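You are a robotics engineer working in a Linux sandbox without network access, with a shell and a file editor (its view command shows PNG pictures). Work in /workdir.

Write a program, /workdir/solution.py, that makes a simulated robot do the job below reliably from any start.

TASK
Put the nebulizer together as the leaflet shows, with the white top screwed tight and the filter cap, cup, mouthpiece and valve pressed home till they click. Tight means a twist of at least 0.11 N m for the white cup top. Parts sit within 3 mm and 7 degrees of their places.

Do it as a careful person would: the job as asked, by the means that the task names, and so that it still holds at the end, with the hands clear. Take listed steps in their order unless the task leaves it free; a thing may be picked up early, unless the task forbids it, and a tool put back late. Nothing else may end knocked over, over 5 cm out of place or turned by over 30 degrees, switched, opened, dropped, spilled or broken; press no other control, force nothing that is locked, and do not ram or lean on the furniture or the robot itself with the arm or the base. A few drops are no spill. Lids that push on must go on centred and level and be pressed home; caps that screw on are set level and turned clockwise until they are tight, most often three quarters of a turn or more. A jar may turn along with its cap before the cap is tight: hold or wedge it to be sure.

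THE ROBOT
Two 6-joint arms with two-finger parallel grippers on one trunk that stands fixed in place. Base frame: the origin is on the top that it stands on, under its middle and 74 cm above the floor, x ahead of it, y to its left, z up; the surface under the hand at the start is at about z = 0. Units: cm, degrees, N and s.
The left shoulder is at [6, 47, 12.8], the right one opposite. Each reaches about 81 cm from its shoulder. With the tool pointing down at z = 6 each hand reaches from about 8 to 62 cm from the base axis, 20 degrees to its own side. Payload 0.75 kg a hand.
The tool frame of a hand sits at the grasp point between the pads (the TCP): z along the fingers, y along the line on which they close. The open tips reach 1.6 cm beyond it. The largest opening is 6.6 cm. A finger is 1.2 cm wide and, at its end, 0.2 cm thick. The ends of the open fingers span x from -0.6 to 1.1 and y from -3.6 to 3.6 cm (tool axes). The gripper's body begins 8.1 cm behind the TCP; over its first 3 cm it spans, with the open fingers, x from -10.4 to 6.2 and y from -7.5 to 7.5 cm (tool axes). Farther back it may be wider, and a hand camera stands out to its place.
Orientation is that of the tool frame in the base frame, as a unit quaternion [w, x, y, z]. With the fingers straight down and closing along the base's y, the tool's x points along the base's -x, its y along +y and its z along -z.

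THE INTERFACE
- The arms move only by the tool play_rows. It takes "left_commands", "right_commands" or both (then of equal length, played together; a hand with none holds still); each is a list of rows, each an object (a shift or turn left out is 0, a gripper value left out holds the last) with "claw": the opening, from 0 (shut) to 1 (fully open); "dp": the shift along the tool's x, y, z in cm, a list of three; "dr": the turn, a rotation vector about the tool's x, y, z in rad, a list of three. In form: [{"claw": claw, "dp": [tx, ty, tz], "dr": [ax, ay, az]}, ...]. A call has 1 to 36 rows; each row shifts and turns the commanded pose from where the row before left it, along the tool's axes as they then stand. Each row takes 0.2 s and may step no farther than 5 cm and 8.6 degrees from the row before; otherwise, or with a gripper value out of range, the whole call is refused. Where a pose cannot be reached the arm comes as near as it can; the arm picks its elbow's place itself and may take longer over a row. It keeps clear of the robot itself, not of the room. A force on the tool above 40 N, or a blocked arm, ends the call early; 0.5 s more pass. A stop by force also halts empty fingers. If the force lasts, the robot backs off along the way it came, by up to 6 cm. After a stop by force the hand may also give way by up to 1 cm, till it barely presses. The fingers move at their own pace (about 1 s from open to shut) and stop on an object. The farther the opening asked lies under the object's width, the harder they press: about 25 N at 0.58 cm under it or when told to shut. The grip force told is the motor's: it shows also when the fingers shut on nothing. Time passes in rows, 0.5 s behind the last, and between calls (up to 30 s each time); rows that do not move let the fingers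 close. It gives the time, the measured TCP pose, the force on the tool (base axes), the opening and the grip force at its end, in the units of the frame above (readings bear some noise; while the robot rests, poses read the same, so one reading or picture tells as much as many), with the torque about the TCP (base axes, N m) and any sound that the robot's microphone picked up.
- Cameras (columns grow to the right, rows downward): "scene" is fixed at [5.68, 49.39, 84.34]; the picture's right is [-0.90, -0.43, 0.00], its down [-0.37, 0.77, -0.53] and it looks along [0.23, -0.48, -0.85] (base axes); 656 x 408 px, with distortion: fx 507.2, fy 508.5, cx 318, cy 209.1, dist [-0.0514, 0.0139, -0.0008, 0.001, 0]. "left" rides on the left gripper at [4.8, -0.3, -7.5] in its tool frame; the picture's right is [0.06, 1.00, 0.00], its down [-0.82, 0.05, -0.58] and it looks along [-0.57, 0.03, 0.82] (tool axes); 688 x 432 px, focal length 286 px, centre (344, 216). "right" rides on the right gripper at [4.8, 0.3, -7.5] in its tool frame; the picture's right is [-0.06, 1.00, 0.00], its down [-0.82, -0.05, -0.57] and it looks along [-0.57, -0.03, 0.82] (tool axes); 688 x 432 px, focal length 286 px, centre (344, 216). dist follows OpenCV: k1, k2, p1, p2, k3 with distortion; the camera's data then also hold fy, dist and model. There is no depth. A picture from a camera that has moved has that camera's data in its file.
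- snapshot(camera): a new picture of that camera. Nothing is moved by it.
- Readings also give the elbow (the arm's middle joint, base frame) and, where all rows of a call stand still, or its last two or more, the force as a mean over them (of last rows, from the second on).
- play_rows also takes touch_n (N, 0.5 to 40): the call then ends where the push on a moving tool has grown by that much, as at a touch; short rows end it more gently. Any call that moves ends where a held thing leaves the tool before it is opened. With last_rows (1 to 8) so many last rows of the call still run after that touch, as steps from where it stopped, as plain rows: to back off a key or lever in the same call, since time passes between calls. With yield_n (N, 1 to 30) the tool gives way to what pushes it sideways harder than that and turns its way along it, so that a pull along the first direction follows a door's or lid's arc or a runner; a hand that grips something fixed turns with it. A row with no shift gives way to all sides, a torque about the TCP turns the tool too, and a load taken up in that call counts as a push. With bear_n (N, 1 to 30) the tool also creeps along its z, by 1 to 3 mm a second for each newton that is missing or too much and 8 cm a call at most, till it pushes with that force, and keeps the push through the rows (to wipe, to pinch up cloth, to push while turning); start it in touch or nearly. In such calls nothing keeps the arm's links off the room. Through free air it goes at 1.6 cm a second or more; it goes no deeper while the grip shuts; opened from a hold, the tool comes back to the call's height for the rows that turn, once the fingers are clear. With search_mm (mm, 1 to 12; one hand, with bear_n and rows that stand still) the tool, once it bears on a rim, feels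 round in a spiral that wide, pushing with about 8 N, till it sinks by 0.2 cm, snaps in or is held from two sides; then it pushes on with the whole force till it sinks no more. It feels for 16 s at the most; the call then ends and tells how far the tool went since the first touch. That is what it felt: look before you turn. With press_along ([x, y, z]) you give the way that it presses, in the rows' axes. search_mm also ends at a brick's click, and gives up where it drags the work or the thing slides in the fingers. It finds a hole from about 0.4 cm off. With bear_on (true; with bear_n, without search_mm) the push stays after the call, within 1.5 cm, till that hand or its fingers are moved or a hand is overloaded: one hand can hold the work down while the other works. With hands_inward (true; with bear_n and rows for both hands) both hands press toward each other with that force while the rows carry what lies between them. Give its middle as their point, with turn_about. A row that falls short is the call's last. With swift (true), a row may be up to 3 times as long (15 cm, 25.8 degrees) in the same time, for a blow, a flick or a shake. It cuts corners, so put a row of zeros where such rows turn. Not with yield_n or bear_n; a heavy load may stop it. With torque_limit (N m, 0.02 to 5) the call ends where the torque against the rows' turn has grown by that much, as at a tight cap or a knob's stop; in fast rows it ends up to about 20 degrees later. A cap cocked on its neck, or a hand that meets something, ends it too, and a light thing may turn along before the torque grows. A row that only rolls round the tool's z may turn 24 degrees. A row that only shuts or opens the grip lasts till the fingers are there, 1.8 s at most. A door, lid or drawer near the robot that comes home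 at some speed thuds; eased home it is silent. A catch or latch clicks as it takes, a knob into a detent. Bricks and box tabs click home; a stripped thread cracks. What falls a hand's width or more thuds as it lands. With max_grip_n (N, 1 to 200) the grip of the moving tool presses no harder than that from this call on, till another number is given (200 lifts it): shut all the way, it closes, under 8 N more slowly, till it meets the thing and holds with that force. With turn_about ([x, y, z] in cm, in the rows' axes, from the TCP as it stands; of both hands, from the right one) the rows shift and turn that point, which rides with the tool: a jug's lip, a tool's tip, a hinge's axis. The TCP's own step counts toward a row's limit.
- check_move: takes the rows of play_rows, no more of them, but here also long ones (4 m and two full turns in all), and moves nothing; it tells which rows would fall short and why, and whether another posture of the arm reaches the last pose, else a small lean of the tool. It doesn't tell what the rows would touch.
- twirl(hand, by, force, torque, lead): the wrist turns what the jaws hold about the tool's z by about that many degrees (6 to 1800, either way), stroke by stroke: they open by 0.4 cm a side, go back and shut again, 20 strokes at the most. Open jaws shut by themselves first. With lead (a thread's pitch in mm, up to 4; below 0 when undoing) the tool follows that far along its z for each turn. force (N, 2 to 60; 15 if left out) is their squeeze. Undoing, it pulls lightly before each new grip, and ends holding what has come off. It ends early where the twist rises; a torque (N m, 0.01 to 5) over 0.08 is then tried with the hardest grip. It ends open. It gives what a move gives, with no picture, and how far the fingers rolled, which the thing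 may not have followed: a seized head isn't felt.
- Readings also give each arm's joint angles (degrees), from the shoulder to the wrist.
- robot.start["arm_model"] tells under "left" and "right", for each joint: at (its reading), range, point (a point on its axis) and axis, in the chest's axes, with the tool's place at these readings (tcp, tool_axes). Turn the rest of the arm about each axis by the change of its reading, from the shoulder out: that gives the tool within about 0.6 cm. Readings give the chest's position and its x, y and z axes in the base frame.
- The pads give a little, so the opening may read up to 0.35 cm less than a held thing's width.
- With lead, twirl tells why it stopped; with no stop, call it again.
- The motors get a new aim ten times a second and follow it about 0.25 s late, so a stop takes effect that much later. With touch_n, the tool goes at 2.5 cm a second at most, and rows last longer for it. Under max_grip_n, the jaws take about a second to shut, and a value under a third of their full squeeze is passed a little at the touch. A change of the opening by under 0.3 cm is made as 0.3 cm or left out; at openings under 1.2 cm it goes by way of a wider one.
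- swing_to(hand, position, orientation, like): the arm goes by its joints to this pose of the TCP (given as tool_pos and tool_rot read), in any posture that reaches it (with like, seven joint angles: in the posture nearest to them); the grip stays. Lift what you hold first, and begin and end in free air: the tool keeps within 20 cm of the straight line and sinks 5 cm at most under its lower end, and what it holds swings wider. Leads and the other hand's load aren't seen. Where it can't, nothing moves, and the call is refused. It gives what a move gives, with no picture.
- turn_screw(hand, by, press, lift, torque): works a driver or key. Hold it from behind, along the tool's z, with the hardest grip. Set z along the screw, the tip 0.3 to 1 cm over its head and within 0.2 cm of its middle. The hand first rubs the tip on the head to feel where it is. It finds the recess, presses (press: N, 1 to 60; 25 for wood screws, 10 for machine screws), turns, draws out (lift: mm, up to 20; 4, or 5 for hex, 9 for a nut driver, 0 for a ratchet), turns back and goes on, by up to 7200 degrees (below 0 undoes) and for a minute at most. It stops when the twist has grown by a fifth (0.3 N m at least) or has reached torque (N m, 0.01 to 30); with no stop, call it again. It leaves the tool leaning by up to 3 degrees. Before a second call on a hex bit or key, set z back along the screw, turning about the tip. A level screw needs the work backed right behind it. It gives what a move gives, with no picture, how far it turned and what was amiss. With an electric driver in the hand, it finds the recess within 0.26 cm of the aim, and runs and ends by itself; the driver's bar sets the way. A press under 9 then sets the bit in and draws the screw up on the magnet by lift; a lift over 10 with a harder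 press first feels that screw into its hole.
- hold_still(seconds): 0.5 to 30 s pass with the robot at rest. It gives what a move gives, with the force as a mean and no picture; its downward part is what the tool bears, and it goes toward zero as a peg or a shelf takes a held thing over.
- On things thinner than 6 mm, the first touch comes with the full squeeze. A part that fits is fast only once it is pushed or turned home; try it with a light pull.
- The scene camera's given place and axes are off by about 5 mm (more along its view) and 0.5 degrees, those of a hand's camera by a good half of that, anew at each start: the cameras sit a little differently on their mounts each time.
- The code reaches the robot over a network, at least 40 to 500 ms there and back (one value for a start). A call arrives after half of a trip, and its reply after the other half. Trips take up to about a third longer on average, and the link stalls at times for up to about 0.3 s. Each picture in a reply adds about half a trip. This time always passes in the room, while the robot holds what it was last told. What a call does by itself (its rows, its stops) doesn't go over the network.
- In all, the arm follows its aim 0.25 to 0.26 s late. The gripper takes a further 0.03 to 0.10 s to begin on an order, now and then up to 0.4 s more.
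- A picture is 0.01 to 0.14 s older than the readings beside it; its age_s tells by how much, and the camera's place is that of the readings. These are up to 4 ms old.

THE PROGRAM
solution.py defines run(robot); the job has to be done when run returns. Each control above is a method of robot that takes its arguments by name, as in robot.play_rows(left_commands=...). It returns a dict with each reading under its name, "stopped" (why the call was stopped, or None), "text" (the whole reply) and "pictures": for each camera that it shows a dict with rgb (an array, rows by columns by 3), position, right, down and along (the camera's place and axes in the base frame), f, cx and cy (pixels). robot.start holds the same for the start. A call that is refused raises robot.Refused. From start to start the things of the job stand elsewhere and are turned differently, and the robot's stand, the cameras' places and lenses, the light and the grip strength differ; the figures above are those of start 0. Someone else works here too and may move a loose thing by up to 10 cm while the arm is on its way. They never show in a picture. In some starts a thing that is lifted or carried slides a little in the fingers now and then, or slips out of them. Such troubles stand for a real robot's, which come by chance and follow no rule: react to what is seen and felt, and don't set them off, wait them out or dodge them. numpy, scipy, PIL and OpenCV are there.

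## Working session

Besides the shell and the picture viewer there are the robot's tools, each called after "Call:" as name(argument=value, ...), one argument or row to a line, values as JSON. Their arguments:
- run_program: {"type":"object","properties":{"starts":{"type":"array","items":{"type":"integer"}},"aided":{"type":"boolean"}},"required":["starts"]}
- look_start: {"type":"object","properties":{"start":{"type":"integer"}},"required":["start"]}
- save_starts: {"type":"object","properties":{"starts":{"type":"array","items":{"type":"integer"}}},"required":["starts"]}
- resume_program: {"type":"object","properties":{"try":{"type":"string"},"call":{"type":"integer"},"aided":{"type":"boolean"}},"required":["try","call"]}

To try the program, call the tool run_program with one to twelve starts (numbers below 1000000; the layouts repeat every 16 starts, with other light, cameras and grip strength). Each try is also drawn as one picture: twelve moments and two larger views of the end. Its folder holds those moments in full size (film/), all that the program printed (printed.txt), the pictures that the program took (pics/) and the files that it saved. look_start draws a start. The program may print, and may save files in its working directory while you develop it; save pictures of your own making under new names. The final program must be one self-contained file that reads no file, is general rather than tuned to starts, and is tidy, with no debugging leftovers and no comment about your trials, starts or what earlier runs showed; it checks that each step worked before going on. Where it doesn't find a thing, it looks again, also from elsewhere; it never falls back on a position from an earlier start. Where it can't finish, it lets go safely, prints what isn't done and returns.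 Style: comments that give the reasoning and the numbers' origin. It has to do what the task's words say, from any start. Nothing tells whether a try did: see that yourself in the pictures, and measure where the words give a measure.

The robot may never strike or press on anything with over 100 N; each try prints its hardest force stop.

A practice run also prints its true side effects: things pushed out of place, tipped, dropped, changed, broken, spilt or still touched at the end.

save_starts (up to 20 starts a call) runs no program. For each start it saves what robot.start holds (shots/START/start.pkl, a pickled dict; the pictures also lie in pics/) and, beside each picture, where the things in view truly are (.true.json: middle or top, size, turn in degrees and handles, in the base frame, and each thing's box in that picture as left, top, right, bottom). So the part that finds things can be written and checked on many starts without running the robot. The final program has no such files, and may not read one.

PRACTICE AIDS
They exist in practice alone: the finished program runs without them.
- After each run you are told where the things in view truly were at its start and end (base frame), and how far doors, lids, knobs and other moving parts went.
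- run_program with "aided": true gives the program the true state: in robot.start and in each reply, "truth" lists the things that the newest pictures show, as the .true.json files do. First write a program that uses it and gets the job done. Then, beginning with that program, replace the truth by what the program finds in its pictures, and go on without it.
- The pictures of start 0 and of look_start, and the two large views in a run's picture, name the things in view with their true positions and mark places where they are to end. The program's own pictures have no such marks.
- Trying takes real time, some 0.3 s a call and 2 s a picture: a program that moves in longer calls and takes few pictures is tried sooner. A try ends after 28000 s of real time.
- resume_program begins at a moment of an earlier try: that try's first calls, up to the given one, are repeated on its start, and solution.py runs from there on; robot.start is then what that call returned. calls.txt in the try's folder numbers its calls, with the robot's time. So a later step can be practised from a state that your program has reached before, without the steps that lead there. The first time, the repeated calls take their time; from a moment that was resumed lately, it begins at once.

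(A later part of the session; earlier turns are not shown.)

Call:
run_program(
  starts=[256,257,258,259,260,261,262,263,264,265,266,267],
  aided=true,
)

```text
start 256: the program ran to its end; ended at 862 s after 268 calls; force stops 0; side effects: none; picture: runs/046_start256/film.png
truly, at the start (base frame, cm): nebulizer compressor middle [30.8, 6.6, 4.6], turned -15.0 degrees; air filter middle [29.4, 35.2, 1.4], turned -66.0 degrees; green baffle middle [28.4, -11.4, 2.9], turned -86.0 degrees; blue filter cap middle [32.2, 28.8, 1.6], turned -66.0 degrees; nebulizer cup middle [37.2, 34.8, 3.3], turned -66.0 degrees; white cup top middle [35.9, -11.2, 2.1], turned -86.0 degrees; clear mouthpiece middle [35.5, -18.9, 2.7], turned -86.0 degrees; orange valve middle [28.2, -19.0, 1.3], turned -86.0 degrees; gray peg tray middle [32.7, -15.1, 1.0], turned -86.0 degrees; small gray tray middle [34.0, 33.4, 0.6], turned -66.0 degrees; nebulizer leaflet middle [60.1, 11.2, 13.3], turned -82.0 degrees; blue pajama top middle [33.7, 61.9, 3.0], its own corners (two of the hem, then the upper outer ends) [[36.2, 62.9, 1.2], [33.9, 63.7, 0.1], [27.5, 70.5, 0.1], [36.7, 52.0, 1.6]], the middle of its top edge [28.6, 59.9, 0.2], 22% lying open
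truly, at the end (base frame, cm): nebulizer compressor middle [30.8, 6.6, 4.6], turned -15.0 degrees; green baffle middle [28.4, -11.4, 2.9], turned -86.0 degrees; blue filter cap middle [26.5, 7.8, 9.0], turned -130.0 degrees; nebulizer cup middle [34.3, 30.3, 3.3], turned -66.0 degrees; white cup top middle [35.9, -11.2, 2.1], turned -86.0 degrees; clear mouthpiece middle [35.5, -18.9, 2.7], turned -86.0 degrees; orange valve middle [28.2, -19.0, 1.3], turned -86.0 degrees; blue pajama top middle [33.7, 61.9, 3.0], its own corners (two of the hem, then the upper outer ends) [[36.2, 62.9, 1.2], [33.9, 63.7, 0.1], [27.5, 70.5, 0.1], [36.7, 52.0, 1.6]], the middle of its top edge [28.6, 59.9, 0.2], 22% lying open; small gray tray middle [34.0, 33.4, 0.6], turned -66.0 degrees; gray peg tray middle [32.7, -15.1, 1.0], turned -86.0 degrees
filter cup
filter TROUBLE the filter slipped out of the fingers
cup TROUBLE the cup has been moved
cup TROUBLE the cup is not as it was seen
cup TROUBLE something has been moved
cup TROUBLE the cup is not as it was seen
cup TROUBLE something has been moved
cup TROUBLE the cup is not as it was seen
cup TROUBLE something has been moved
cup TROUBLE something has been moved
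cup TROUBLE the cup is not as it was seen
cup TROUBLE the cup is not as it was seen
cup TROUBLE the cup is not as it was seen
cup TROUBLE the cup is not as it was seen
cup TROUBLE the cup is not as it was seen
cup TROUBLE something has been moved
Stopped, because something has been moved. Not fitted: cup, baffle, top, mouthpiece, valve.

start 257: the program ran to its end; ended at 1141 s after 553 calls; force stops 0; side effects: none; picture: runs/046_start257/film.png
truly, at the start (base frame, cm): nebulizer compressor middle [32.7, 7.8, 4.6], turned 77.0 degrees; air filter middle [28.2, 34.0, 1.4], turned -93.0 degrees; green baffle middle [33.4, -13.4, 2.9], turned -98.0 degrees; blue filter cap middle [27.9, 27.0, 1.6], turned -93.0 degrees; nebulizer cup middle [35.0, 30.1, 3.3], turned -93.0 degrees; white cup top middle [40.7, -14.8, 2.1], turned -98.0 degrees; clear mouthpiece middle [38.7, -22.3, 2.7], turned -98.0 degrees; orange valve middle [31.6, -20.8, 1.3], turned -98.0 degrees; small gray tray middle [31.6, 30.3, 0.6], turned -93.0 degrees; nebulizer leaflet middle [58.0, 17.6, 13.3], turned -94.0 degrees; gray peg tray middle [36.7, -18.0, 1.0], turned -98.0 degrees
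truly, at the end (base frame, cm): nebulizer compressor middle [32.5, 7.9, 4.6], turned 78.0 degrees; green baffle middle [33.2, 11.3, 12.3], turned -44.0 degrees; blue filter cap middle [31.5, 3.5, 9.0], turned 0.0 degrees; nebulizer cup middle [33.2, 11.3, 10.7], turned -105.0 degrees; white cup top middle [33.2, 11.3, 14.2], turned -33.0 degrees; clear mouthpiece middle [41.3, -18.9, 1.8], turned -161.0 degrees; orange valve middle [31.3, -21.4, 1.3], turned -99.0 degrees; blue pajama top middle [33.7, 61.9, 3.0], its own corners (two of the hem, then the upper outer ends) [[36.2, 62.9, 1.2], [33.9, 63.7, 0.1], [27.5, 70.5, 0.1], [36.7, 52.0, 1.6]], the middle of its top edge [28.7, 59.9, 0.2], 22% lying open; small gray tray middle [31.6, 30.3, 0.6], turned -93.0 degrees; gray peg tray middle [36.5, -18.7, 1.0], turned -99.0 degrees
mouthpiece cap
cap TROUBLE the cap slipped out of the fingers
cap TROUBLE the cap is not as it was seen
mouthpiece TROUBLE the mouthpiece slipped out of the fingers
mouthpiece TROUBLE no hand can get near enough to stand the mouthpiece on a tray
mouthpiece TROUBLE no hand can get near enough to stand the mouthpiece on a tray
mouthpiece TROUBLE no hand can get near enough to stand the mouthpiece on a tray
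mouthpiece TROUBLE no hand can get near enough to stand the mouthpiece on a tray
mouthpiece TROUBLE no hand can get near enough to stand the mouthpiece on a tray
mouthpiece TROUBLE no hand can get near enough to stand the mouthpiece on a tray
mouthpiece TROUBLE no hand can get near enough to stand the mouthpiece on a tray
mouthpiece TROUBLE no hand can get near enough to stand the mouthpiece on a tray
mouthpiece TROUBLE no hand can get near enough to stand the mouthpiece on a tray
mouthpiece TROUBLE no hand can get near enough to stand the mouthpiece on a tray
mouthpiece TROUBLE no hand can get near enough to stand the mouthpiece on a tray
mouthpiece TROUBLE no hand can get near enough to stand the mouthpiece on a tray
mouthpiece TROUBLE no hand can get near enough to stand the mouthpiece on a tray
Stopped, because no hand can get near enough to stand the mouthpiece on a tray. Not fitted: mouthpiece, valve.

start 258: the program ran to its end; ended at 1184 s after 574 calls; force stops 0; side effects: none; picture: runs/046_start258/film.png
truly, at the start (base frame, cm): nebulizer compressor middle [36.2, -7.9, 4.6], turned 104.0 degrees; air filter middle [28.7, 18.7, 1.4], turned -96.0 degrees; green baffle middle [29.5, -26.5, 2.9], turned -91.0 degrees; blue filter cap middle [27.9, 11.7, 1.6], turned -96.0 degrees; nebulizer cup middle [35.3, 14.5, 3.3], turned -96.0 degrees; white cup top middle [37.0, -26.9, 2.1], turned -91.0 degrees; clear mouthpiece middle [36.0, -34.5, 2.7], turned -91.0 degrees; orange valve middle [28.7, -34.0, 1.3], turned -91.0 degrees; blue pajama top middle [33.7, 46.9, 3.0], its own corners (two of the hem, then the upper outer ends) [[36.2, 47.9, 1.2], [33.9, 48.7, 0.1], [27.5, 55.5, 0.1], [36.7, 37.0, 1.6]], the middle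 of its top edge [28.7, 44.9, 0.2], 22% lying open; gray peg tray middle [33.4, -30.5, 1.0], turned -91.0 degrees; nebulizer leaflet middle [60.7, -9.9, 13.3], turned -92.0 degrees; small gray tray middle [31.8, 14.8, 0.6], turned -96.0 degrees
truly, at the end (base frame, cm): nebulizer compressor middle [35.0, -7.6, 4.6], turned 107.0 degrees; blue filter cap middle [36.4, -11.9, 9.0], turned -122.0 degrees; nebulizer cup middle [34.0, -4.3, 10.7], turned -73.0 degrees; white cup top middle [34.0, -4.3, 14.2], turned -124.0 degrees; clear mouthpiece middle [35.4, -3.9, 16.2], turned 106.0 degrees; orange valve middle [34.0, -4.3, 18.7], turned -54.0 degrees; blue pajama top middle [33.7, 46.9, 3.0], its own corners (two of the hem, then the upper outer ends) [[36.2, 47.9, 1.2], [33.9, 48.7, 0.1], [27.5, 55.5, 0.1], [36.7, 37.0, 1.6]], the middle of its top edge [28.7, 44.9, 0.2], 22% lying open; gray peg tray middle [33.4, -30.5, 1.0], turned -91.0 degrees; small gray tray middle [31.8, 14.9, 0.6], turned -96.0 degrees
cap valve
cap TROUBLE the cap slipped out of the fingers
valve TROUBLE the valve slipped out of the fingers
The nebulizer is put together.

start 259: the program ran to its end; ended at 1028 s after 618 calls; force stops 0; side effects: none; picture: runs/046_start259/film.png
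truly, at the start (base frame, cm): nebulizer compressor middle [34.4, 2.5, 4.6], turned -73.0 degrees; air filter middle [31.0, 30.8, 1.4], turned -107.0 degrees; green baffle middle [28.8, -14.0, 2.9], turned -90.0 degrees; blue filter cap middle [28.9, 24.1, 1.6], turned -107.0 degrees; nebulizer cup middle [36.6, 25.4, 3.3], turned -107.0 degrees; white cup top middle [36.3, -14.3, 2.1], turned -90.0 degrees; clear mouthpiece middle [35.4, -22.0, 2.7], turned -90.0 degrees; orange valve middle [28.2, -21.5, 1.3], turned -90.0 degrees; gray peg tray middle [32.9, -18.0, 1.0], turned -90.0 degrees; small gray tray middle [33.3, 26.4, 0.6], turned -107.0 degrees; nebulizer leaflet middle [58.4, 9.2, 13.3], turned -94.0 degrees
truly, at the end (base frame, cm): nebulizer compressor middle [33.6, 1.1, 4.6], turned -81.0 degrees; green baffle middle [34.2, -2.3, 12.3], turned -101.0 degrees; blue filter cap middle [32.9, 5.5, 9.0], turned -153.0 degrees; nebulizer cup middle [34.2, -2.4, 10.7], turned -173.0 degrees; white cup top middle [34.2, -2.4, 14.2], turned -144.0 degrees; clear mouthpiece middle [32.8, -2.7, 16.1], turned -79.0 degrees; orange valve middle [34.2, -2.4, 18.7], turned -41.0 degrees; blue pajama top middle [33.7, 56.9, 3.0], its own corners (two of the hem, then the upper outer ends) [[36.2, 57.9, 1.2], [33.9, 58.7, 0.1], [27.5, 65.5, 0.1], [36.7, 47.0, 1.6]], the middle of its top edge [28.6, 54.9, 0.2], 22% lying open; small gray tray middle [33.6, 26.4, 0.6], turned -107.0 degrees; gray peg tray middle [32.8, -18.0, 1.0], turned -90.0 degrees
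cap filter
filter TROUBLE the filter slipped out of the fingers
cap TROUBLE the cap slipped out of the fingers
The nebulizer is put together.

start 260: the program ran to its end; ended at 1367 s after 677 calls; force stops 0; side effects: none; picture: runs/046_start260/film.png
truly, at the start (base frame, cm): nebulizer compressor middle [22.8, 1.3, 4.6], turned 152.0 degrees; air filter middle [25.9, 31.0, 1.4], turned -124.0 degrees; green baffle middle [23.4, -19.2, 2.9], turned -77.0 degrees; blue filter cap middle [21.9, 25.3, 1.6], turned -124.0 degrees; nebulizer cup middle [29.7, 24.2, 3.3], turned -124.0 degrees; white cup top middle [30.8, -17.8, 2.1], turned -77.0 degrees; clear mouthpiece middle [31.6, -25.5, 2.7], turned -77.0 degrees; orange valve middle [24.4, -26.7, 1.3], turned -77.0 degrees; gray peg tray middle [28.2, -22.2, 1.0], turned -77.0 degrees; nebulizer leaflet middle [53.9, -0.5, 13.3], turned -94.0 degrees; small gray tray middle [26.8, 26.2, 0.6], turned -124.0 degrees
truly, at the end (base frame, cm): nebulizer compressor middle [22.5, 1.3, 4.6], turned 151.0 degrees; green baffle middle [19.5, 3.0, 12.3], turned -57.0 degrees; blue filter cap middle [26.5, -0.9, 9.0], turned -164.0 degrees; nebulizer cup middle [19.5, 3.0, 10.7], turned 149.0 degrees; white cup top middle [19.5, 3.0, 14.2], turned -90.0 degrees; clear mouthpiece middle [20.2, 4.2, 16.2], turned 151.0 degrees; orange valve middle [19.5, 3.0, 18.6], turned -36.0 degrees; blue pajama top middle [28.7, 56.9, 3.0], its own corners (two of the hem, then the upper outer ends) [[31.2, 57.9, 1.2], [28.9, 58.7, 0.1], [22.5, 65.5, 0.1], [31.7, 47.0, 1.6]], the middle of its top edge [23.6, 54.9, 0.2], 22% lying open; small gray tray middle [27.2, 25.9, 0.6], turned -126.0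 degrees; gray peg tray middle [28.2, -22.2, 1.0], turned -77.0 degrees
filter mouthpiece
filter TROUBLE the filter slipped out of the fingers
mouthpiece TROUBLE the mouthpiece slipped out of the fingers
mouthpiece TROUBLE something has been moved
The nebulizer is put together.

start 261: the program ran to its end; ended at 1504 s after 593 calls; force stops 1, the hardest at 40 N; side effects: none; picture: runs/046_start261/film.png
truly, at the start (base frame, cm): nebulizer compressor middle [22.7, -2.4, 4.6], turned 50.0 degrees; air filter middle [24.3, 23.9, 1.4], turned -82.0 degrees; green baffle middle [24.6, -22.0, 2.9], turned -88.0 degrees; blue filter cap middle [25.3, 17.0, 1.6], turned -82.0 degrees; nebulizer cup middle [31.7, 21.4, 3.3], turned -82.0 degrees; white cup top middle [32.1, -22.0, 2.1], turned -88.0 degrees; clear mouthpiece middle [31.5, -29.8, 2.7], turned -88.0 degrees; orange valve middle [24.2, -29.5, 1.3], turned -88.0 degrees; gray peg tray middle [28.8, -25.9, 1.0], turned -88.0 degrees; small gray tray middle [28.3, 21.0, 0.6], turned -82.0 degrees; nebulizer leaflet middle [52.1, -11.9, 13.3], turned -95.0 degrees
truly, at the end (base frame, cm): nebulizer compressor middle [22.5, -1.0, 4.6], turned 53.0 degrees; blue filter cap middle [19.8, -4.6, 9.0], turned -159.0 degrees; white cup top middle [24.6, 1.8, 14.2], turned -116.0 degrees; clear mouthpiece middle [25.7, 0.9, 16.2], turned 52.0 degrees; orange valve middle [-2.6, -14.0, 0.9], turned -115.0 degrees; blue pajama top middle [28.7, 51.9, 3.0], its own corners (two of the hem, then the upper outer ends) [[31.2, 52.9, 1.2], [28.9, 53.7, 0.1], [22.5, 60.5, 0.1], [31.7, 42.0, 1.6]], the middle of its top edge [23.6, 49.9, 0.2], 22% lying open; gray peg tray middle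 [28.7, -25.9, 1.0], turned -88.0 degrees; small gray tray middle [28.3, 21.0, 0.6], turned -82.0 degrees
valve baffle
baffle TROUBLE the baffle slipped out of the fingers
valve TROUBLE the valve slipped out of the fingers
valve TROUBLE the valve was not found
Stopped, because the valve was not found. Not fitted: valve.

start 262: the program ran to its end; ended at 1845 s after 710 calls; force stops 1, the hardest at 42 N; side effects: none; picture: runs/046_start262/film.png
truly, at the start (base frame, cm): nebulizer compressor middle [30.8, -5.4, 4.6], turned 162.0 degrees; air filter middle [26.8, 20.9, 1.4], turned -92.0 degrees; green baffle middle [24.2, -22.2, 2.9], turned -93.0 degrees; blue filter cap middle [26.5, 13.9, 1.6], turned -92.0 degrees; nebulizer cup middle [33.7, 17.1, 3.3], turned -92.0 degrees; white cup top middle [31.7, -22.9, 2.1], turned -93.0 degrees; clear mouthpiece middle [30.4, -30.5, 2.7], turned -93.0 degrees; orange valve middle [23.1, -29.7, 1.3], turned -93.0 degrees; gray peg tray middle [28.0, -26.4, 1.0], turned -93.0 degrees; small gray tray middle [30.2, 17.2, 0.6], turned -92.0 degrees; nebulizer leaflet middle [54.9, -10.8, 13.3], turned -89.0 degrees
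truly, at the end (base frame, cm): nebulizer compressor middle [31.1, -4.8, 4.6], turned 162.0 degrees; green baffle middle [27.8, -3.8, 12.3], turned -131.0 degrees; blue filter cap middle [35.4, -6.1, 9.0], turned -76.0 degrees; nebulizer cup middle [27.8, -3.7, 10.7], turned -110.0 degrees; white cup top middle [27.8, -3.7, 14.2], turned 23.0 degrees; clear mouthpiece middle [28.2, -2.4, 16.2], turned 162.0 degrees; orange valve middle [27.3, -26.8, 1.9], turned -142.0 degrees; blue pajama top middle [28.7, 46.9, 3.0], its own corners (two of the hem, then the upper outer ends) [[31.2, 47.9, 1.2], [28.9, 48.7, 0.1], [22.5, 55.5, 0.1], [31.7, 37.0, 1.6]], the middle of its top edge [23.7, 44.9, 0.2], 22% lying open; gray peg tray middle [27.8, -26.5, 1.0], turned -93.0 degrees; small gray tray middle [30.2, 17.3, 0.6], turned -92.0 degrees
cap valve
cap TROUBLE the cap slipped out of the fingers
valve TROUBLE the valve slipped out of the fingers
valve TROUBLE the right hand met something
valve TROUBLE the valve is not as it was seen
valve TROUBLE the valve is not as it was seen
valve TROUBLE the valve is not as it was seen
valve TROUBLE the valve is not as it was seen
valve TROUBLE the valve is not as it was seen
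valve TROUBLE the valve is not as it was seen
valve TROUBLE the valve is not as it was seen
valve TROUBLE the valve is not as it was seen
valve TROUBLE the valve is not as it was seen
valve TROUBLE the valve is not as it was seen
valve TROUBLE the valve is not as it was seen
Stopped, because the valve is not as it was seen. Not fitted: valve.

start 263: the program ran to its end; ended at 679 s after 242 calls; force stops 0; side effects: none; picture: runs/046_start263/film.png
truly, at the start (base frame, cm): nebulizer compressor middle [22.3, 2.0, 4.6], turned 179.0 degrees; air filter middle [28.3, 30.4, 1.4], turned -108.0 degrees; green baffle middle [22.5, -17.3, 2.9], turned -67.0 degrees; blue filter cap middle [26.1, 23.7, 1.6], turned -108.0 degrees; nebulizer cup middle [33.8, 24.8, 3.3], turned -108.0 degrees; white cup top middle [29.5, -14.6, 2.1], turned -67.0 degrees; clear mouthpiece middle [31.6, -22.1, 2.7], turned -67.0 degrees; orange valve middle [24.7, -24.5, 1.3], turned -67.0 degrees; gray peg tray middle [27.7, -19.4, 1.0], turned -67.0 degrees; small gray tray middle [30.5, 25.9, 0.6], turned -108.0 degrees; nebulizer leaflet middle [56.8, -8.6, 13.3], turned -92.0 degrees
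truly, at the end (base frame, cm): nebulizer compressor middle [22.2, 2.1, 4.6], turned 179.0 degrees; green baffle middle [18.9, 3.0, 13.8], turned -145.0 degrees; blue filter cap middle [26.7, 2.0, 9.0], turned -123.0 degrees; nebulizer cup middle [18.7, 2.2, 10.7], turned -91.0 degrees; white cup top middle [29.5, -14.6, 2.1], turned -67.0 degrees; clear mouthpiece middle [31.6, -22.1, 2.7], turned -67.0 degrees; orange valve middle [24.7, -24.5, 1.3], turned -67.0 degrees; blue pajama top middle [28.7, 56.9, 3.0], its own corners (two of the hem, then the upper outer ends) [[31.2, 57.9, 1.2], [28.9, 58.7, 0.1], [22.5, 65.5, 0.1], [31.7, 47.0, 1.6]], the middle of its top edge [23.6, 54.9, 0.2], 22% lying open; small gray tray middle [30.5, 25.9, 0.6], turned -108.0 degrees; gray peg tray middle [27.7, -19.4, 1.0], turned -67.0 degrees
baffle mouthpiece
baffle TROUBLE the baffle slipped out of the fingers
baffle TROUBLE the baffle was not found
Stopped, because the baffle was not found. Not fitted: baffle, top, mouthpiece, valve.

start 264: the program ran to its end; ended at 1250 s after 680 calls; force stops 0; side effects: none; picture: runs/046_start264/film.png
truly, at the start (base frame, cm): nebulizer compressor middle [39.6, 2.4, 4.6], turned -173.0 degrees; air filter middle [28.4, 29.3, 1.4], turned -73.0 degrees; green baffle middle [27.9, -13.7, 2.9], turned -80.0 degrees; blue filter cap middle [30.5, 22.6, 1.6], turned -73.0 degrees; nebulizer cup middle [36.1, 27.9, 3.3], turned -73.0 degrees; white cup top middle [35.3, -12.6, 2.1], turned -80.0 degrees; clear mouthpiece middle [35.8, -20.4, 2.7], turned -80.0 degrees; orange valve middle [28.5, -21.2, 1.3], turned -80.0 degrees; gray peg tray middle [32.5, -16.9, 1.0], turned -80.0 degrees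; small gray tray middle [32.8, 26.9, 0.6], turned -73.0 degrees; nebulizer leaflet middle [62.2, 4.3, 13.3], turned -88.0 degrees
truly, at the end (base frame, cm): nebulizer compressor middle [38.5, 2.7, 4.6], turned -177.0 degrees; green baffle middle [35.0, 2.5, 12.3], turned -51.0 degrees; blue filter cap middle [43.0, 2.9, 9.0], turned -131.0 degrees; white cup top middle [35.1, 2.6, 14.2], turned -88.0 degrees; clear mouthpiece middle [35.0, 4.0, 16.2], turned -178.0 degrees; orange valve middle [35.1, 2.5, 18.6], turned 111.0 degrees; blue pajama top middle [33.7, 56.9, 3.0], its own corners (two of the hem, then the upper outer ends) [[36.2, 57.9, 1.2], [33.9, 58.7, 0.1], [27.5, 65.5, 0.1], [36.7, 47.0, 1.6]], the middle of its top edge [28.7, 54.9, 0.2], 22% lying open; small gray tray middle [32.8, 26.9, 0.6], turned -73.0 degrees; gray peg tray middle [32.3, -17.0, 1.0], turned -80.0 degrees
valve mouthpiece
mouthpiece TROUBLE the mouthpiece slipped out of the fingers
valve TROUBLE the valve slipped out of the fingers
The nebulizer is put together.

start 265: the program ran to its end; ended at 1174 s after 629 calls; force stops 1, the hardest at 40 N; side effects: none; picture: runs/046_start265/film.png
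truly, at the start (base frame, cm): nebulizer compressor middle [38.3, 9.2, 4.6], turned -80.0 degrees; air filter middle [30.1, 34.9, 1.4], turned -80.0 degrees; green baffle middle [29.6, -11.2, 2.9], turned -76.0 degrees; blue filter cap middle [31.3, 28.0, 1.6], turned -80.0 degrees; nebulizer cup middle [37.6, 32.7, 3.3], turned -80.0 degrees; white cup top middle [37.0, -9.6, 2.1], turned -76.0 degrees; clear mouthpiece middle [38.0, -17.3, 2.7], turned -76.0 degrees; orange valve middle [30.8, -18.6, 1.3], turned -76.0 degrees; small gray tray middle [34.2, 32.1, 0.6], turned -80.0 degrees; gray peg tray middle [34.5, -14.1, 1.0], turned -76.0 degrees; nebulizer leaflet middle [61.1, 17.7, 13.3], turned -95.0 degrees
truly, at the end (base frame, cm): nebulizer compressor middle [36.8, 9.4, 4.6], turned -89.0 degrees; green baffle middle [36.9, 6.0, 12.3], turned 40.0 degrees; blue filter cap middle [36.7, 13.9, 9.0], turned -88.0 degrees; nebulizer cup middle [36.9, 5.9, 10.7], turned -91.0 degrees; white cup top middle [36.9, 5.9, 14.2], turned -35.0 degrees; clear mouthpiece middle [35.5, 6.0, 16.1], turned -96.0 degrees; orange valve middle [36.9, 5.9, 18.6], turned -15.0 degrees; blue pajama top middle [33.7, 61.9, 3.0], its own corners (two of the hem, then the upper outer ends) [[36.2, 62.9, 1.2], [33.9, 63.7, 0.1], [27.5, 70.5, 0.1], [36.7, 52.0, 1.6]], the middle of its top edge [28.7, 59.9, 0.2], 22% lying open; small gray tray middle [34.2, 32.1, 0.6], turned -80.0 degrees; gray peg tray middle [34.4, -14.2, 1.0], turned -76.0 degrees
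baffle mouthpiece
cap TROUBLE something has been moved
baffle TROUBLE the baffle slipped out of the fingers
baffle TROUBLE the left hand met something
baffle TROUBLE the baffle has swung too far in the fingers
mouthpiece TROUBLE the mouthpiece slipped out of the fingers
The nebulizer is put together.

start 266: the program ran to its end; ended at 1185 s after 358 calls; force stops 0; side effects: none; picture: runs/046_start266/film.png
truly, at the start (base frame, cm): nebulizer compressor middle [32.4, 4.8, 4.6], turned -8.0 degrees; air filter middle [27.1, 28.8, 1.4], turned -87.0 degrees; green baffle middle [27.5, -15.2, 2.9], turned -110.0 degrees; blue filter cap middle [27.5, 21.8, 1.6], turned -87.0 degrees; nebulizer cup middle [34.3, 25.6, 3.3], turned -87.0 degrees; white cup top middle [34.5, -18.0, 2.1], turned -110.0 degrees; clear mouthpiece middle [31.0, -25.0, 2.7], turned -110.0 degrees; orange valve middle [24.3, -22.1, 1.3], turned -110.0 degrees; gray peg tray middle [29.9, -20.3, 1.0], turned -110.0 degrees; nebulizer leaflet middle [55.3, -5.2, 13.3], turned -93.0 degrees; small gray tray middle [30.8, 25.4, 0.6], turned -87.0 degrees
truly, at the end (base frame, cm): nebulizer compressor middle [32.4, 4.8, 4.6], turned -8.0 degrees; green baffle middle [27.5, -15.2, 2.9], turned -110.0 degrees; blue filter cap middle [28.0, 5.4, 9.0], turned 25.0 degrees; nebulizer cup middle [35.3, 21.3, 3.3], turned -90.0 degrees; white cup top middle [34.5, -18.0, 2.1], turned -110.0 degrees; clear mouthpiece middle [31.0, -25.0, 2.7], turned -110.0 degrees; orange valve middle [24.3, -22.1, 1.3], turned -110.0 degrees; blue pajama top middle [28.7, 56.9, 3.0], its own corners (two of the hem, then the upper outer ends) [[31.2, 57.9, 1.2], [28.9, 58.7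, 0.1], [22.5, 65.5, 0.1], [31.7, 47.0, 1.6]], the middle of its top edge [23.6, 54.9, 0.2], 22% lying open; small gray tray middle [30.8, 25.4, 0.6], turned -87.0 degrees; gray peg tray middle [29.9, -20.3, 1.0], turned -110.0 degrees
cup cap
filter TROUBLE something has been moved
cap TROUBLE the cap slipped out of the fingers
cup TROUBLE the cup slipped out of the fingers
cup TROUBLE the cup is not as it was seen
cup TROUBLE the cup is not as it was seen
cup TROUBLE something has been moved
cup TROUBLE the cup is not as it was seen
cup TROUBLE the cup is not as it was seen
cup TROUBLE the cup is not as it was seen
cup TROUBLE the cup is not as it was seen
cup TROUBLE something has been moved
cup TROUBLE something has been moved
cup TROUBLE the cup is not as it was seen
cup TROUBLE something has been moved
cup TROUBLE the cup is not as it was seen
cup TROUBLE something has been moved
Stopped, because something has been moved. Not fitted: cup, baffle, top, mouthpiece, valve.

start 267: the program ran to its end; ended at 1153 s after 684 calls; force stops 0; side effects: none; picture: runs/046_start267/film.png
truly, at the start (base frame, cm): nebulizer compressor middle [27.5, 3.5, 4.6], turned -18.0 degrees; air filter middle [23.4, 32.2, 1.4], turned -101.0 degrees; green baffle middle [22.0, -18.3, 2.9], turned -82.0 degrees; blue filter cap middle [22.1, 25.3, 1.6], turned -101.0 degrees; nebulizer cup middle [29.6, 27.4, 3.3], turned -101.0 degrees; white cup top middle [29.5, -17.5, 2.1], turned -82.0 degrees; clear mouthpiece middle [29.7, -25.3, 2.7], turned -82.0 degrees; orange valve middle [22.4, -25.8, 1.3], turned -82.0 degrees; gray peg tray middle [26.5, -21.7, 1.0], turned -82.0 degrees; nebulizer leaflet middle [53.2, -3.7, 13.3], turned -89.0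 degrees; small gray tray middle [26.2, 28.1, 0.6], turned -101.0 degrees
truly, at the end (base frame, cm): nebulizer compressor middle [27.4, 3.1, 4.6], turned -20.0 degrees; blue filter cap middle [23.2, 4.7, 9.0], turned -154.0 degrees; white cup top middle [30.7, 1.9, 14.2], turned -98.0 degrees; clear mouthpiece middle [30.2, 0.6, 16.1], turned -19.0 degrees; orange valve middle [30.7, 1.9, 18.6], turned -71.0 degrees; blue pajama top middle [28.7, 56.9, 3.0], its own corners (two of the hem, then the upper outer ends) [[31.2, 57.9, 1.2], [28.9, 58.7, 0.1], [22.5, 65.5, 0.1], [31.8, 47.5, 0.8]], the middle of its top edge [23.6, 54.9, 0.2], 22% lying open; small gray tray middle [26.2, 28.0, 0.6], turned -101.0 degrees; gray peg tray middle [26.5, -21.7, 1.0], turned -82.0 degrees
filter cup
filter TROUBLE the filter slipped out of the fingers
cup TROUBLE the cup slipped out of the fingers
valve TROUBLE the valve does not go in
The nebulizer is put together.
```

```bash
cd /workdir && awk '/== fit cup 0/{f=1} f' runs/046_start256/log.txt | cut -c1-200 | head -90; echo; awk '/DROP cup/{f=1} f' runs/046_start266/log.txt | cut -c1-200 | head -50
```

```text
[119] == fit cup 0
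[119]    off cup [-4.35 28.91 -7.39] 0.0 14.7
[122]    nudged? cup 0.15 0.17
[122]    look left left =0.85 cup=0.15
[122] TROUBLE the cup has been moved
[124] == fit cup 1
[124] -- find cup [37.3  34.75  0.4 ]
[126]    look left left =1.00
[126]    search cup [112, 103, 98, 80] (array([34.18, 29.95,  5.9 ]), 156)
[128]    nudged? cup 0.5 0.93
[128]    look left compr=0.85 left =1.00 right=0.95 cup=0.93 top=0.95 mouth=0.85
[130]    nudged? cup 0.44 0.8
[130]    look left compr=0.97 left =1.00 cup=0.80
[130]    EST cup [34.25 30.73  5.88] yaw 49.2 tilt 156.8 TRUE [34.3, 30.3, 3.3] yaw -66.0 tilt 0 z [0.4, 6.2]
[130]    off cup [-5.31 23.64 -7.48] 156.8 63.8
[130] stand up cup left 157 16 93
[133]    nudged? cup 0.47 0.56
[133]    look left left =1.00 cup=0.47
[133] TROUBLE the cup is not as it was seen
[135] == fit cup 2
[135] -- find cup [34.25 30.73  5.88]
[137]    look left compr=1.00 left =1.00
[137]    search cup [118, 114, 104, 102] (array([34.74, 30.16,  6.67]), 178)
[139]    look left compr=0.87 left =1.00 right=0.97 cup=0.81 top=1.00 mouth=0.87
[141]    look left compr=1.00 left =0.99 cup=0.67
[141]    EST cup [34.62 30.22  6.98] yaw 22.6 tilt 178.0 TRUE [34.3, 30.3, 3.3] yaw -66.0 tilt 0 z [0.4, 6.2]
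[141]    off cup [-5.88 23.78 -6.62] 178.0 37.3
[141] stand up cup left 178 48 90
[144]    nudged? cup 0.29 0.31
[144]    look left left =0.99 cup=0.29
[144] TROUBLE something has been moved
[146] == fit cup 3
[146] -- find cup [34.62 30.22  6.98]
[148]    look left compr=0.93 left =1.00
[148]    search cup [120, 118, 117, 116] (array([34.76, 30.2 ,  6.63]), 177)
[150]    look left compr=0.88 left =1.00 right=0.98 cup=0.86 top=1.00 mouth=0.84
[152]    look left compr=1.00 left =1.00 cup=0.64
[152]    EST cup [34.64 30.24  6.97] yaw 22.5 tilt 177.4 TRUE [34.3, 30.3, 3.3] yaw -66.0 tilt 0 z [0.4, 6.2]
[152]    off cup [-5.89 23.79 -6.63] 177.4 37.1
[152] stand up cup left 177 48 90
[155]    nudged? cup 0.45 0.67
[155]    look left left =1.00 cup=0.45
[155] TROUBLE the cup is not as it was seen
[157] == fit cup 4
[157] -- find cup [34.64 30.24  6.97]
[159]    look left compr=0.98 left =1.00
[159]    search cup [115, 113, 112, 110] (array([34.85, 30.19,  6.62]), 176)
[161]    look left compr=0.88 left =1.00 right=0.97 cup=0.87 top=1.00 mouth=0.84
[163]    look left compr=1.00 left =1.00 cup=0.58
[163]    EST cup [34.68 30.21  6.98] yaw 26.0 tilt 177.4 TRUE [34.3, 30.3, 3.3] yaw -66.0 tilt 0 z [0.4, 6.2]
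[163]    off cup [-5.88 23.78 -6.62] 177.4 40.7
[163] stand up cup left 177 48 89
[166]    nudged? cup 0.22 0.34
[166]    look left left =0.99 cup=0.22
[166] TROUBLE something has been moved
[168] == fit cup 5
[168] -- find cup [34.67 30.21  6.98]
[170]    look left compr=0.95 left =1.00
[170]    search cup [122, 120, 115, 114] (array([34.77, 30.2 ,  6.68]), 177)
[172]    look left compr=0.88 left =1.00 right=0.97 cup=0.86 top=1.00 mouth=0.88
[174]    look left compr=1.00 left =0.99 cup=0.68
[174]    EST cup [34.65 30.24  7.01] yaw 20.1 tilt 177.7 TRUE [34.3, 30.3, 3.3] yaw -66.0 tilt 0 z [0.4, 6.2]
[174]    off cup [-5.89 23.81 -6.59] 177.7 34.8
[174] stand up cup left 178 48 90
[177]    nudged? cup 0.42 0.56
[177]    look left left =1.00 cup=0.42
[177] TROUBLE the cup is not as it was seen
[179] == fit cup 6
[179] -- find cup [34.65 30.24  7.01]
[181]    look left compr=0.98 left =1.00
[181]    search cup [115, 109, 107, 102] (array([34.81, 30.24,  6.81]), 177)
[183]    look left compr=0.87 left =1.00 right=0.97 cup=0.87 top=1.00 mouth=0.83
[185]    look left compr=1.00 left =1.00 cup=0.76
[185]    EST cup [34.65 30.29  7.13] yaw 25.5 tilt 177.7 TRUE [34.3, 30.3, 3.3] yaw -66.0 tilt 0 z [0.4, 6.2]
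[185]    off cup [-5.9  23.84 -6.47] 177.7 40.2
[185] stand up cup left 178 48 90
[188]    nudged? cup 0.29 0.44
[188]    look left left =0.97 cup=0.29
[188] TROUBLE something has been moved
[190] == fit cup 7
[190] -- find cup [34.65 30.29  7.13]
[192]    look left compr=0.92 left =1.00
[192]    search cup [99, 98, 98, 97] (array([35.01, 30.07,  6.17]), 176)
[194]    look left compr=0.88 left =1.00 right=0.97 cup=0.81 top=0.98 mouth=0.86
[196]    look left compr=1.00 left =0.99 cup=0.60
[196]    EST cup [34.78 30.17  6.84] yaw 25.7 tilt 177.2 TRUE [34.3, 30.3, 3.3] yaw -66.0 tilt 0 z [0.4, 6.2]
[196]    off cup [-5.84 23.79 -6.75] 177.2 40.3
[196] stand up cup left 177 48 89
[199]    nudged? cup 0.31 0.37
[199]    look left left =0.97 cup=0.31

[206] DROP cup -0.22 [35.4  21.16  5.73]
[209] TROUBLE the cup slipped out of the fingers
[211] == fit cup 1
[211] -- find cup [35.46 20.99  0.  ]
[214]    look left compr=1.00 left =0.91
[214]    search cup [109, 102, 101, 101] (array([35.47, 21.11,  7.23]), 178)
[216]    look left compr=0.88 left =1.00 right=0.90 cup=0.86 top=0.95 mouth=0.84
[218]    look left compr=0.94 left =1.00 cup=0.88
[218]    EST cup [35.4  21.17  7.42] yaw 9.4 tilt 177.3 TRUE [35.3, 21.3, 3.3] yaw -90.0 tilt 0 z [0.4, 6.2]
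[218]    off cup [-2.75 16.73 -6.18] 177.3 17.2
[218] stand up cup left 177 48 92
[222]    nudged? cup 0.48 0.67
[222]    look left compr=0.87 left =1.00 cup=0.48
[222] TROUBLE the cup is not as it was seen
[224] == fit cup 2
[224] -- find cup [35.4  21.17  7.42]
[226]    look left compr=0.95 left =1.00
[226]    search cup [147, 144, 133, 124] (array([36.15, 20.75,  6.61]), 175)
[228]    look left compr=0.91 left =1.00 right=0.88 cup=0.84 top=0.98 mouth=0.82
[230]    look left compr=0.96 left =1.00 cup=0.79
[230]    EST cup [35.95 20.84  6.93] yaw 14.8 tilt 176.0 TRUE [35.3, 21.3, 3.3] yaw -90.0 tilt 0 z [0.4, 6.2]
[230]    off cup [-2.5  16.59 -6.66] 176.0 22.6
[230] stand up cup left 176 48 92
[233]    nudged? cup 0.37 0.65
[233]    look left compr=0.65 left =0.98 cup=0.37
[233] TROUBLE the cup is not as it was seen
[235] == fit cup 3
[235] -- find cup [35.95 20.84  6.93]
[237]    look left compr=0.98 left =1.00
[237]    search cup [139, 133, 128, 127] (array([35.56, 21.08,  6.58]), 171)
[239]    look left compr=0.90 left =1.00 right=0.91 cup=0.74 top=0.98 mouth=0.85
[241]    look left compr=0.94 left =1.00 cup=0.91
[241]    EST cup [35.45 21.02  6.81] yaw 57.8 tilt 170.1 TRUE [35.3, 21.3, 3.3] yaw -90.0 tilt 0 z [0.4, 6.2]
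[241]    off cup [-2.34 16.55 -6.75] 170.1 65.6
[241] stand up cup left 170 48 92
[244]    nudged? cup 0.28 0.47
[244]    look left compr=0.74 left =0.94 cup=0.28
[244] TROUBLE something has been moved
[246] == fit cup 4
[246] -- find cup [35.45 21.03  6.81]
[248]    look left compr=0.95 left =1.00
[248]    search cup [138, 138, 135, 132] (array([35.93, 21.  ,  6.74]), 177)
[250]    look left compr=0.89 left =1.00 right=0.89 cup=0.82 top=0.95 mouth=0.82
[252]    look left compr=0.94 left =1.00 cup=0.84
[252]    EST cup [35.8  21.09  7.09] yaw 25.5 tilt 177.7 TRUE [35.3, 21.3, 3.3] yaw -90.0 tilt 0 z [0.4, 6.2]
[252]    off cup [-2.59 16.71 -6.51] 177.7 33.3
[252] stand up cup left 178 48 93
[255]    nudged? cup 0.37 0.48
[255]    look left compr=0.82 left =1.00 cup=0.37 mouth=0.58
[255] TROUBLE the cup is not as it was seen
```

```bash
cd /workdir && diff -r dev/backup/src_v12 src | grep -v "^Only" | head -220; cat src/60_world.py
```

```text
diff -r dev/backup/src_v12/20_shape.py src/20_shape.py
120,122c120,124
<             return (np.r_[end, root[at] + shares * (end - root)[at]],
<                     np.r_[tangents, unit(end - root)[at]], np.r_[outward + face, outward[at]],
<                     np.r_[facing != ((eye - middle) @ face > 0), change[at] != 0])
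---
>             points = np.r_[end, root[at] + shares * (end - root)[at]]
>             on_itself = self.hides(2 * points - eye, points, -0.08)   # like on like makes no edge
>             return (points, np.r_[tangents, unit(end - root)[at]],
>                     np.r_[outward + face, outward[at]],
>                     np.r_[facing != ((eye - middle) @ face > 0), change[at] != 0] & ~on_itself)
diff -r dev/backup/src_v12/30_models.py src/30_models.py
204c204
<         "valve": (ORANGE, [(0, 0.65, 1.0), (0.65, 1.7, 1.49)]),
---
>         "valve": (ORANGE, [(0, 0.7, 1.08), (0.7, 1.74, 1.49)]),
diff -r dev/backup/src_v12/35_parts.py src/35_parts.py
38,39c38,39
< FURNITURE = {"compressor": compressor_shape(), "leaflet": leaflet_shape(),
<              "left tray": tray_shape(), "right tray": tray_shape()}
---
> TRAYS = {"left tray": tray_shape(), "right tray": tray_shape()}
> FURNITURE = {"compressor": compressor_shape(), "leaflet": leaflet_shape(), **TRAYS}
diff -r dev/backup/src_v12/60_world.py src/60_world.py
172,173c172,175
<                 if self.clearance([body.hull().mean(0)], [name, *FURNITURE]) < 0.6:
<                     continue   # another part is there
---
>                 core = body.hull().mean(0)
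>                 hosts = FURNITURE if core[2] > DECK else TRAYS   # a part may sit on a seat or peg
>                 if self.clearance([core], [name, *hosts]) < 0.6:
>                     continue   # another thing is there
diff -r dev/backup/src_v12/70_plan.py src/70_plan.py
123c123
<     spots = [spot for tray in ("left tray", "right tray") if tray in world.things for spot
---
>     spots = [spot for tray in TRAYS if tray in world.things for spot
diff -r dev/backup/src_v12/80_job.py src/80_job.py
461c461,462
<         self.world.put(name, body, (0.08, 0.08, 0.2, 1.5, 1.5, 2), base="compressor")
---
>         doubt = (0.08, 0.08, 0.2 if height else 0.1, 1.5, 1.5, 2)
>         self.world.put(name, body, doubt, base="compressor")
497a499,527
>     def square(self):
>         """Looks at the seated mouthpiece from above, since it may have rolled on the pads
>         unseen. If that has used up over half of the task's 7 degrees, turns it back."""
>         name, hold = "mouthpiece", 3.85   # just above the spout
>         arm, yaw, pitch = best_reach(self.world, self.seat(name, hold)[:3, 3], WIDEST,
>                                      [-15, 15], name)
> 
>         def at(angle, height):
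>             return hand_at(self.seat(name, hold + height)[:3, 3], yaw + angle, pitch)
>         self.go(arm, at(0, 4))
>         arm.jaws(WIDEST)
>         for strokes_left in (3, 2, 1, 0):
>             self.world.loosen(name, (0, 0, 0, 0, 0, 3))
>             for height in (2.7, 1.4):
>                 arm.move(at(0, height), pace=0.8)
>                 self.watch(arm, name)
>             askew = heading((inverse(self.seat(name)) @ self.things[name].pose)[:, 0])
>             log('   askew', round(askew, 1), arm.side, pitch); report(self, name); report(self, 'compressor')  #DEV
>             if abs(askew) < 4 or not strokes_left:
>                 break
>             swing = np.clip(askew / 2, -15, 15)
>             arm.move(at(swing, 0), pace=0.6)
>             arm.jaws(0, max_grip_n=PARTS[name].grip)
>             arm.move(at(-swing, 0), free=False)
>             log('   squared', arm.width, arm.reply[arm.side + '_torque'])  #DEV
>             arm.relax()
>             arm.jaws(WIDEST)
>             self.expect(name, self.things[name].pose @ turn("z", -swing), 0)   # the pads slip some
> 
550,552c580,585
<         """Whether the part is within the task's 3 mm and 7 degrees of its seat,
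<         or no more than `play` above that."""
<         off, period = inverse(self.seat(name)) @ self.things[name].pose, PARTS[name].period
---
>         """Whether the part's middle is within the task's 3 mm and 7 degrees of its place.
>         One that is yet to go home may stand `play` higher, and turned as far as can be put
>         right on the seat: if it binds there, taking it off would lift the compressor."""
>         part, askew = PARTS[name], 25 if play else 7
>         middle = shift(0, 0, part.height / 2)
>         off = inverse(self.seat(name) @ middle) @ self.things[name].pose @ middle
554c587,588
<         off[2, 3] -= np.clip(off[2, 3], 0, play)
---
>         # No part gets below its stop. It only seems so if a fit mixes up a rim's two edges.
>         off[2, 3] -= np.clip(off[2, 3], -0.5, play)
556c590
<                 and (not period or abs(wrapped(heading(off[:, 0]), period)) < 7))
---
>                 and (not part.period or abs(wrapped(heading(off[:, 0]), part.period)) < askew))
590,591c624,627
<         elif name == "valve":   # it and the mouthpiece can click while still a little cocked
<             self.press(name)
---
>         elif name == "valve" or (name in CLICKING and not self.sits(name)):
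>             self.press(name)   # the valve and the mouthpiece can click while still a little cocked
>         if name == "mouthpiece":
>             self.square()
608c644,647
<                 self.world.loosen(name, (0.1, 0.1, 0.2, 1, 1, 2))
---
>                 if self.fast(name):   # begin afresh, lest one bad fit lead to the next
>                     self.expect(name, self.things[name].pose, 0)
>                 else:
>                     self.world.loosen(name, (0.1, 0.1, 0.2, 1, 1, 2))
# --------------------------------------------------------------------------
# What is known: one Kalman filter over the arms' errors and the things' poses.
# --------------------------------------------------------------------------

def spread(*deviations):
    return np.diag(np.square(deviations))


# One way in which a thing may show: a shape, its poses on a level floor, the grid (cm) and
# blur (px) with which it is sought, how many of the poses so found are worth fitting, how far
# they may be from the true one, and whether the thing may be propped up at any angle.
Guise = namedtuple("Guise", "shape stances grid blur count deviations propped")

# The share and the number of a thing's edge points that a picture confirms, the squared
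# deviations by which the fit moved it, and the arguments for World.update.
Sighting = namedtuple("Sighting", "share found surprise evidence")


class World:
    def __init__(self, robot, arms, names):
        self.robot, self.arms = robot, arms
        self.things = {}
        self.bases = {}      # for a thing that stands on another, that other
        self.reserved = {}   # for a lost thing, the room in which it may still be
        self.slots, size = {}, 0   # where each arm's and each thing's unknowns lie
        for key in [*arms, *names]:
            length = len(Arm.ERRORS) if key in arms else 6
            self.slots[key] = np.arange(size, size + length)
            size += length
        self.doubt = np.zeros((size, size))
        for arm in arms:
            self.renew(self.slots[arm], Arm.ERRORS)

    def renew(self, slots, deviations):
        """Makes these unknowns independent of all that was seen so far."""
        self.doubt[slots, :] = 0
        self.doubt[:, slots] = 0
        self.doubt[slots, slots] = np.square(deviations)

    def put(self, name, body, deviations, base=None):
        """Enters a thing. If it stands on another, it shares the doubt about that one."""
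        self.things[name], self.bases[name] = body, base
        self.renew(self.slots[name], deviations)
        if base:
            link = np.eye(len(self.doubt))
            link[np.ix_(self.slots[name], self.slots[base])] = self.lever(base, name)
            self.doubt = link @ self.doubt @ link.T

    def loosen(self, name, deviations):
        """Allows for the thing having been moved, along with what stands on it."""
        link = np.zeros((len(self.doubt), 6))
        for other in self.things:
            if name in (other, self.bases[other]):
                link[self.slots[other]] = self.lever(name, other)
        self.doubt += link @ spread(*deviations) @ link.T

    def lever(self, first, second):
        return lever_of((self.things[second].pose - self.things[first].pose)[:3, 3])

    def clearance(self, points, skip=()):
        return min((body.distance(points)
                    for name, body in [*self.things.items(), *self.reserved.items()]
                    if name not in skip), default=99.0)

    def view(self, arm):
        picture = self.robot.snapshot(camera=arm.side)["pictures"][arm.side]
        arm.joints = arm.unchain(camera_pose(picture) @ inverse(arm.mount))
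        arm.errors[Arm.REST] = 0
        self.renew(self.slots[arm][Arm.REST], Arm.ERRORS[Arm.REST])
        view = View(picture, arm.true_camera(arm.errors))
        view.hide_fingers(arm.tool, arm.width)
        if arm.load:
            view.held.append(Body(arm.load.shape, arm.tool @ arm.load.pose))
        return view

    def update(self, slopes, doubt, step, information):
        """Takes in a fit that moved a pose by `step` under the prior `doubt`;
        `slopes` tells how that pose depends on the unknowns."""
        cross = self.doubt @ slopes.T
        change = cross @ np.linalg.solve(doubt, step)
        learnt = np.linalg.solve(np.eye(6) + information @ doubt, information)
        self.doubt -= cross @ learnt @ cross.T
        self.doubt = (self.doubt + self.doubt.T) / 2
        for arm in self.arms:
            arm.errors += change[self.slots[arm]]
        for name, thing in self.things.items():
            thing.pose = nudged(thing.pose, change[self.slots[name]])

    def find_mount(self, arm, picture):
        """Finds how the camera sits on the hand from the fingers in its picture."""
        view = View(picture, nudged(arm.mount, arm.errors[Arm.MOUNT]))
        # The fingers are nearly black; capping the brightness blanks other edges.
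        light = view.channels[..., 0]
        np.minimum(light, 0.6 * np.percentile(light, 75), out=light)
        slopes = np.zeros((6, len(self.doubt)))
        slopes[:, self.slots[arm][Arm.MOUNT]] = -lever_of(-view.pose[:3, 3])
        doubt = slopes @ self.doubt @ slopes.T + spread(0.02, 0.02, 0.04, 0.15, 0.15, 0.15)
        shape, fits = fingers_shape(arm.width), []
        stances = [shift(0, 0, z) for z in (-0.6, -0.3, 0, 0.3, 0.6)]
        for start in view.likely_poses(shape, stances, (0, 0, 0), 1, 0.15, 4)[:3]:
            fingers = Body(shape, start)
            information = view.fit(fingers, doubt)
            fits.append((view.agreement(fingers)[0], fingers.pose, information))
        share, pose, information = max(fits, key=lambda fit: fit[0], default=(0, None, None))
        if share > 0.75:
            self.update(slopes, doubt, step_between(np.eye(4), pose), information)

    def prior(self, arm, view, name):
        """How the thing's apparent pose in the view depends on the unknowns, and its
        covariance. The models' own faults add to that, more so from far away."""
        camera = np.transpose([step_between(view.pose, arm.true_camera(arm.errors + 0.01 * one))
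                               for one in np.eye(len(arm.errors))]) / 0.01
        away = self.things[name].pose[:3, 3] - view.pose[:3, 3]
        slopes = np.zeros((6, len(self.doubt)))
        slopes[:, self.slots[name]] = np.eye(6)
        slopes[:, self.slots[arm]] = -lever_of(away) @ camera
        faults = spread(0.015, 0.015, 0.03, 0.15, 0.15, 0.1) * max(away @ away / 15 ** 2, 1) ** 1.5
        return slopes, slopes @ self.doubt @ slopes.T + faults

    def compare(self, arm, view, name):
        """Fits the thing where it is expected; None if too little of it is in sight."""
        thing = self.things[name]
        others = [*(body for body in self.things.values() if body is not thing), *view.held]
        if len(view.edges_of(thing, others)[0]) < 30:
            return None
        slopes, doubt = self.prior(arm, view, name)
        seen = Body(thing.shape, thing.pose)
        information = view.fit(seen, doubt, others)
        step = step_between(thing.pose, seen.pose)
        surprise = step @ np.linalg.solve(doubt, step)   # 40 is far beyond chance
        share, found = view.agreement(seen, others) if surprise < 40 else (0.0, 0)
        return Sighting(share, found, surprise, (slopes, doubt, step, information))

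    def observe(self, arm, view, name, enough):
        """Takes in a good fit. Returns the share of the thing's edges that the picture
        confirms, or None if too little of it is in sight."""
        sighting = self.compare(arm, view, name)
        if sighting and sighting.share >= enough:
            self.update(*sighting.evidence)
            view.pose = arm.true_camera(arm.errors)
        return sighting and sighting.share

    def check(self, arm, view, name, enough):
        """Like observe. But if that makes for a clearly good fit, it allows for the thing
        having been nudged, or for the hand being farther off than the arm's errors say.
        The other things in the picture then tell which it was."""
        share = self.observe(arm, view, name, enough)
        if share is not None and share < enough:
            doubt, rest = self.doubt.copy(), self.slots[arm][Arm.REST]
            self.doubt[rest, rest] += np.square([0.3, 0.3, 0.15, 0.3, 0.3, 0.5])
            self.loosen(name, (0.3, 0.3, 0.05, 0.3, 0.3, 3))
            again = self.observe(arm, view, name, enough + 0.2) or 0
            log('   nudged?', name, round(share, 2), round(again, 2))  #DEV
            if again >= enough + 0.2:
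                return again
            self.doubt = doubt
        return share

    def search(self, arm, view, name, haunts, enough):
        """Looks for a thing that is not known yet, and takes in the best fit. Each haunt is
        a guise, and the middle and half width of a level square. Returns whether it is found."""
        others, fits = [*self.things.values(), *view.held], []
        for guise, middle, half in haunts:
            for start in view.likely_poses(guise.shape, guise.stances, middle, half,
                                           guise.grid, guise.blur, others)[:guise.count]:
                body = Body(guise.shape, start)
                for _ in range(2 * guise.propped):   # each fit can turn it by some 10 degrees
                    lever = lever_of(body.pose[:3, 3] - body.hull().mean(0))
                    view.fit(body, lever @ spread(*guise.deviations) @ lever.T, others)
                start = body.pose
                self.put(name, body, guise.deviations)
                core = body.hull().mean(0)
                hosts = FURNITURE if core[2] > DECK else TRAYS   # a part may sit on a seat or peg
                if self.clearance([core], [name, *hosts]) < 0.6:
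                    continue   # another thing is there
                share, found, surprise, _ = self.compare(arm, view, name) or (0, 0, 0, None)
                # A thing that is largely hidden could be mistaken for much else.
                whole = guise.shape.outline(carry(inverse(start), view.pose[:3, 3]))[3].sum()
                if min(share, 1.6 * found / whole) >= enough:
                    # An edge that is not there says more than one that is.
                    fits.append((found - 1.5 * (found / share - found) - surprise, guise, start))
                    getattr(self, 'cands', []).append((fits[-1][0], share, found, whole, surprise, nudged(start, _[2])))  #DEV
        self.things.pop(name, None)
        if fits:
            _, guise, start = max(fits, key=lambda fit: fit[0])
            self.put(name, Body(guise.shape, start), guise.deviations)
            self.observe(arm, view, name, enough)
        log('   search', name, sorted((round(f[0]) for f in fits), reverse=True)[:4], fits and (start[:3, 3], round(tilt_of(start))))  #DEV
        return bool(fits)


def lever_of(away):
    """Turns a step about one point into the same motion about a point `away` from it."""
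    matrix = np.eye(6)
    matrix[:3, 3:] = np.radians(np.cross(np.eye(3), away)).T
    return matrix
```

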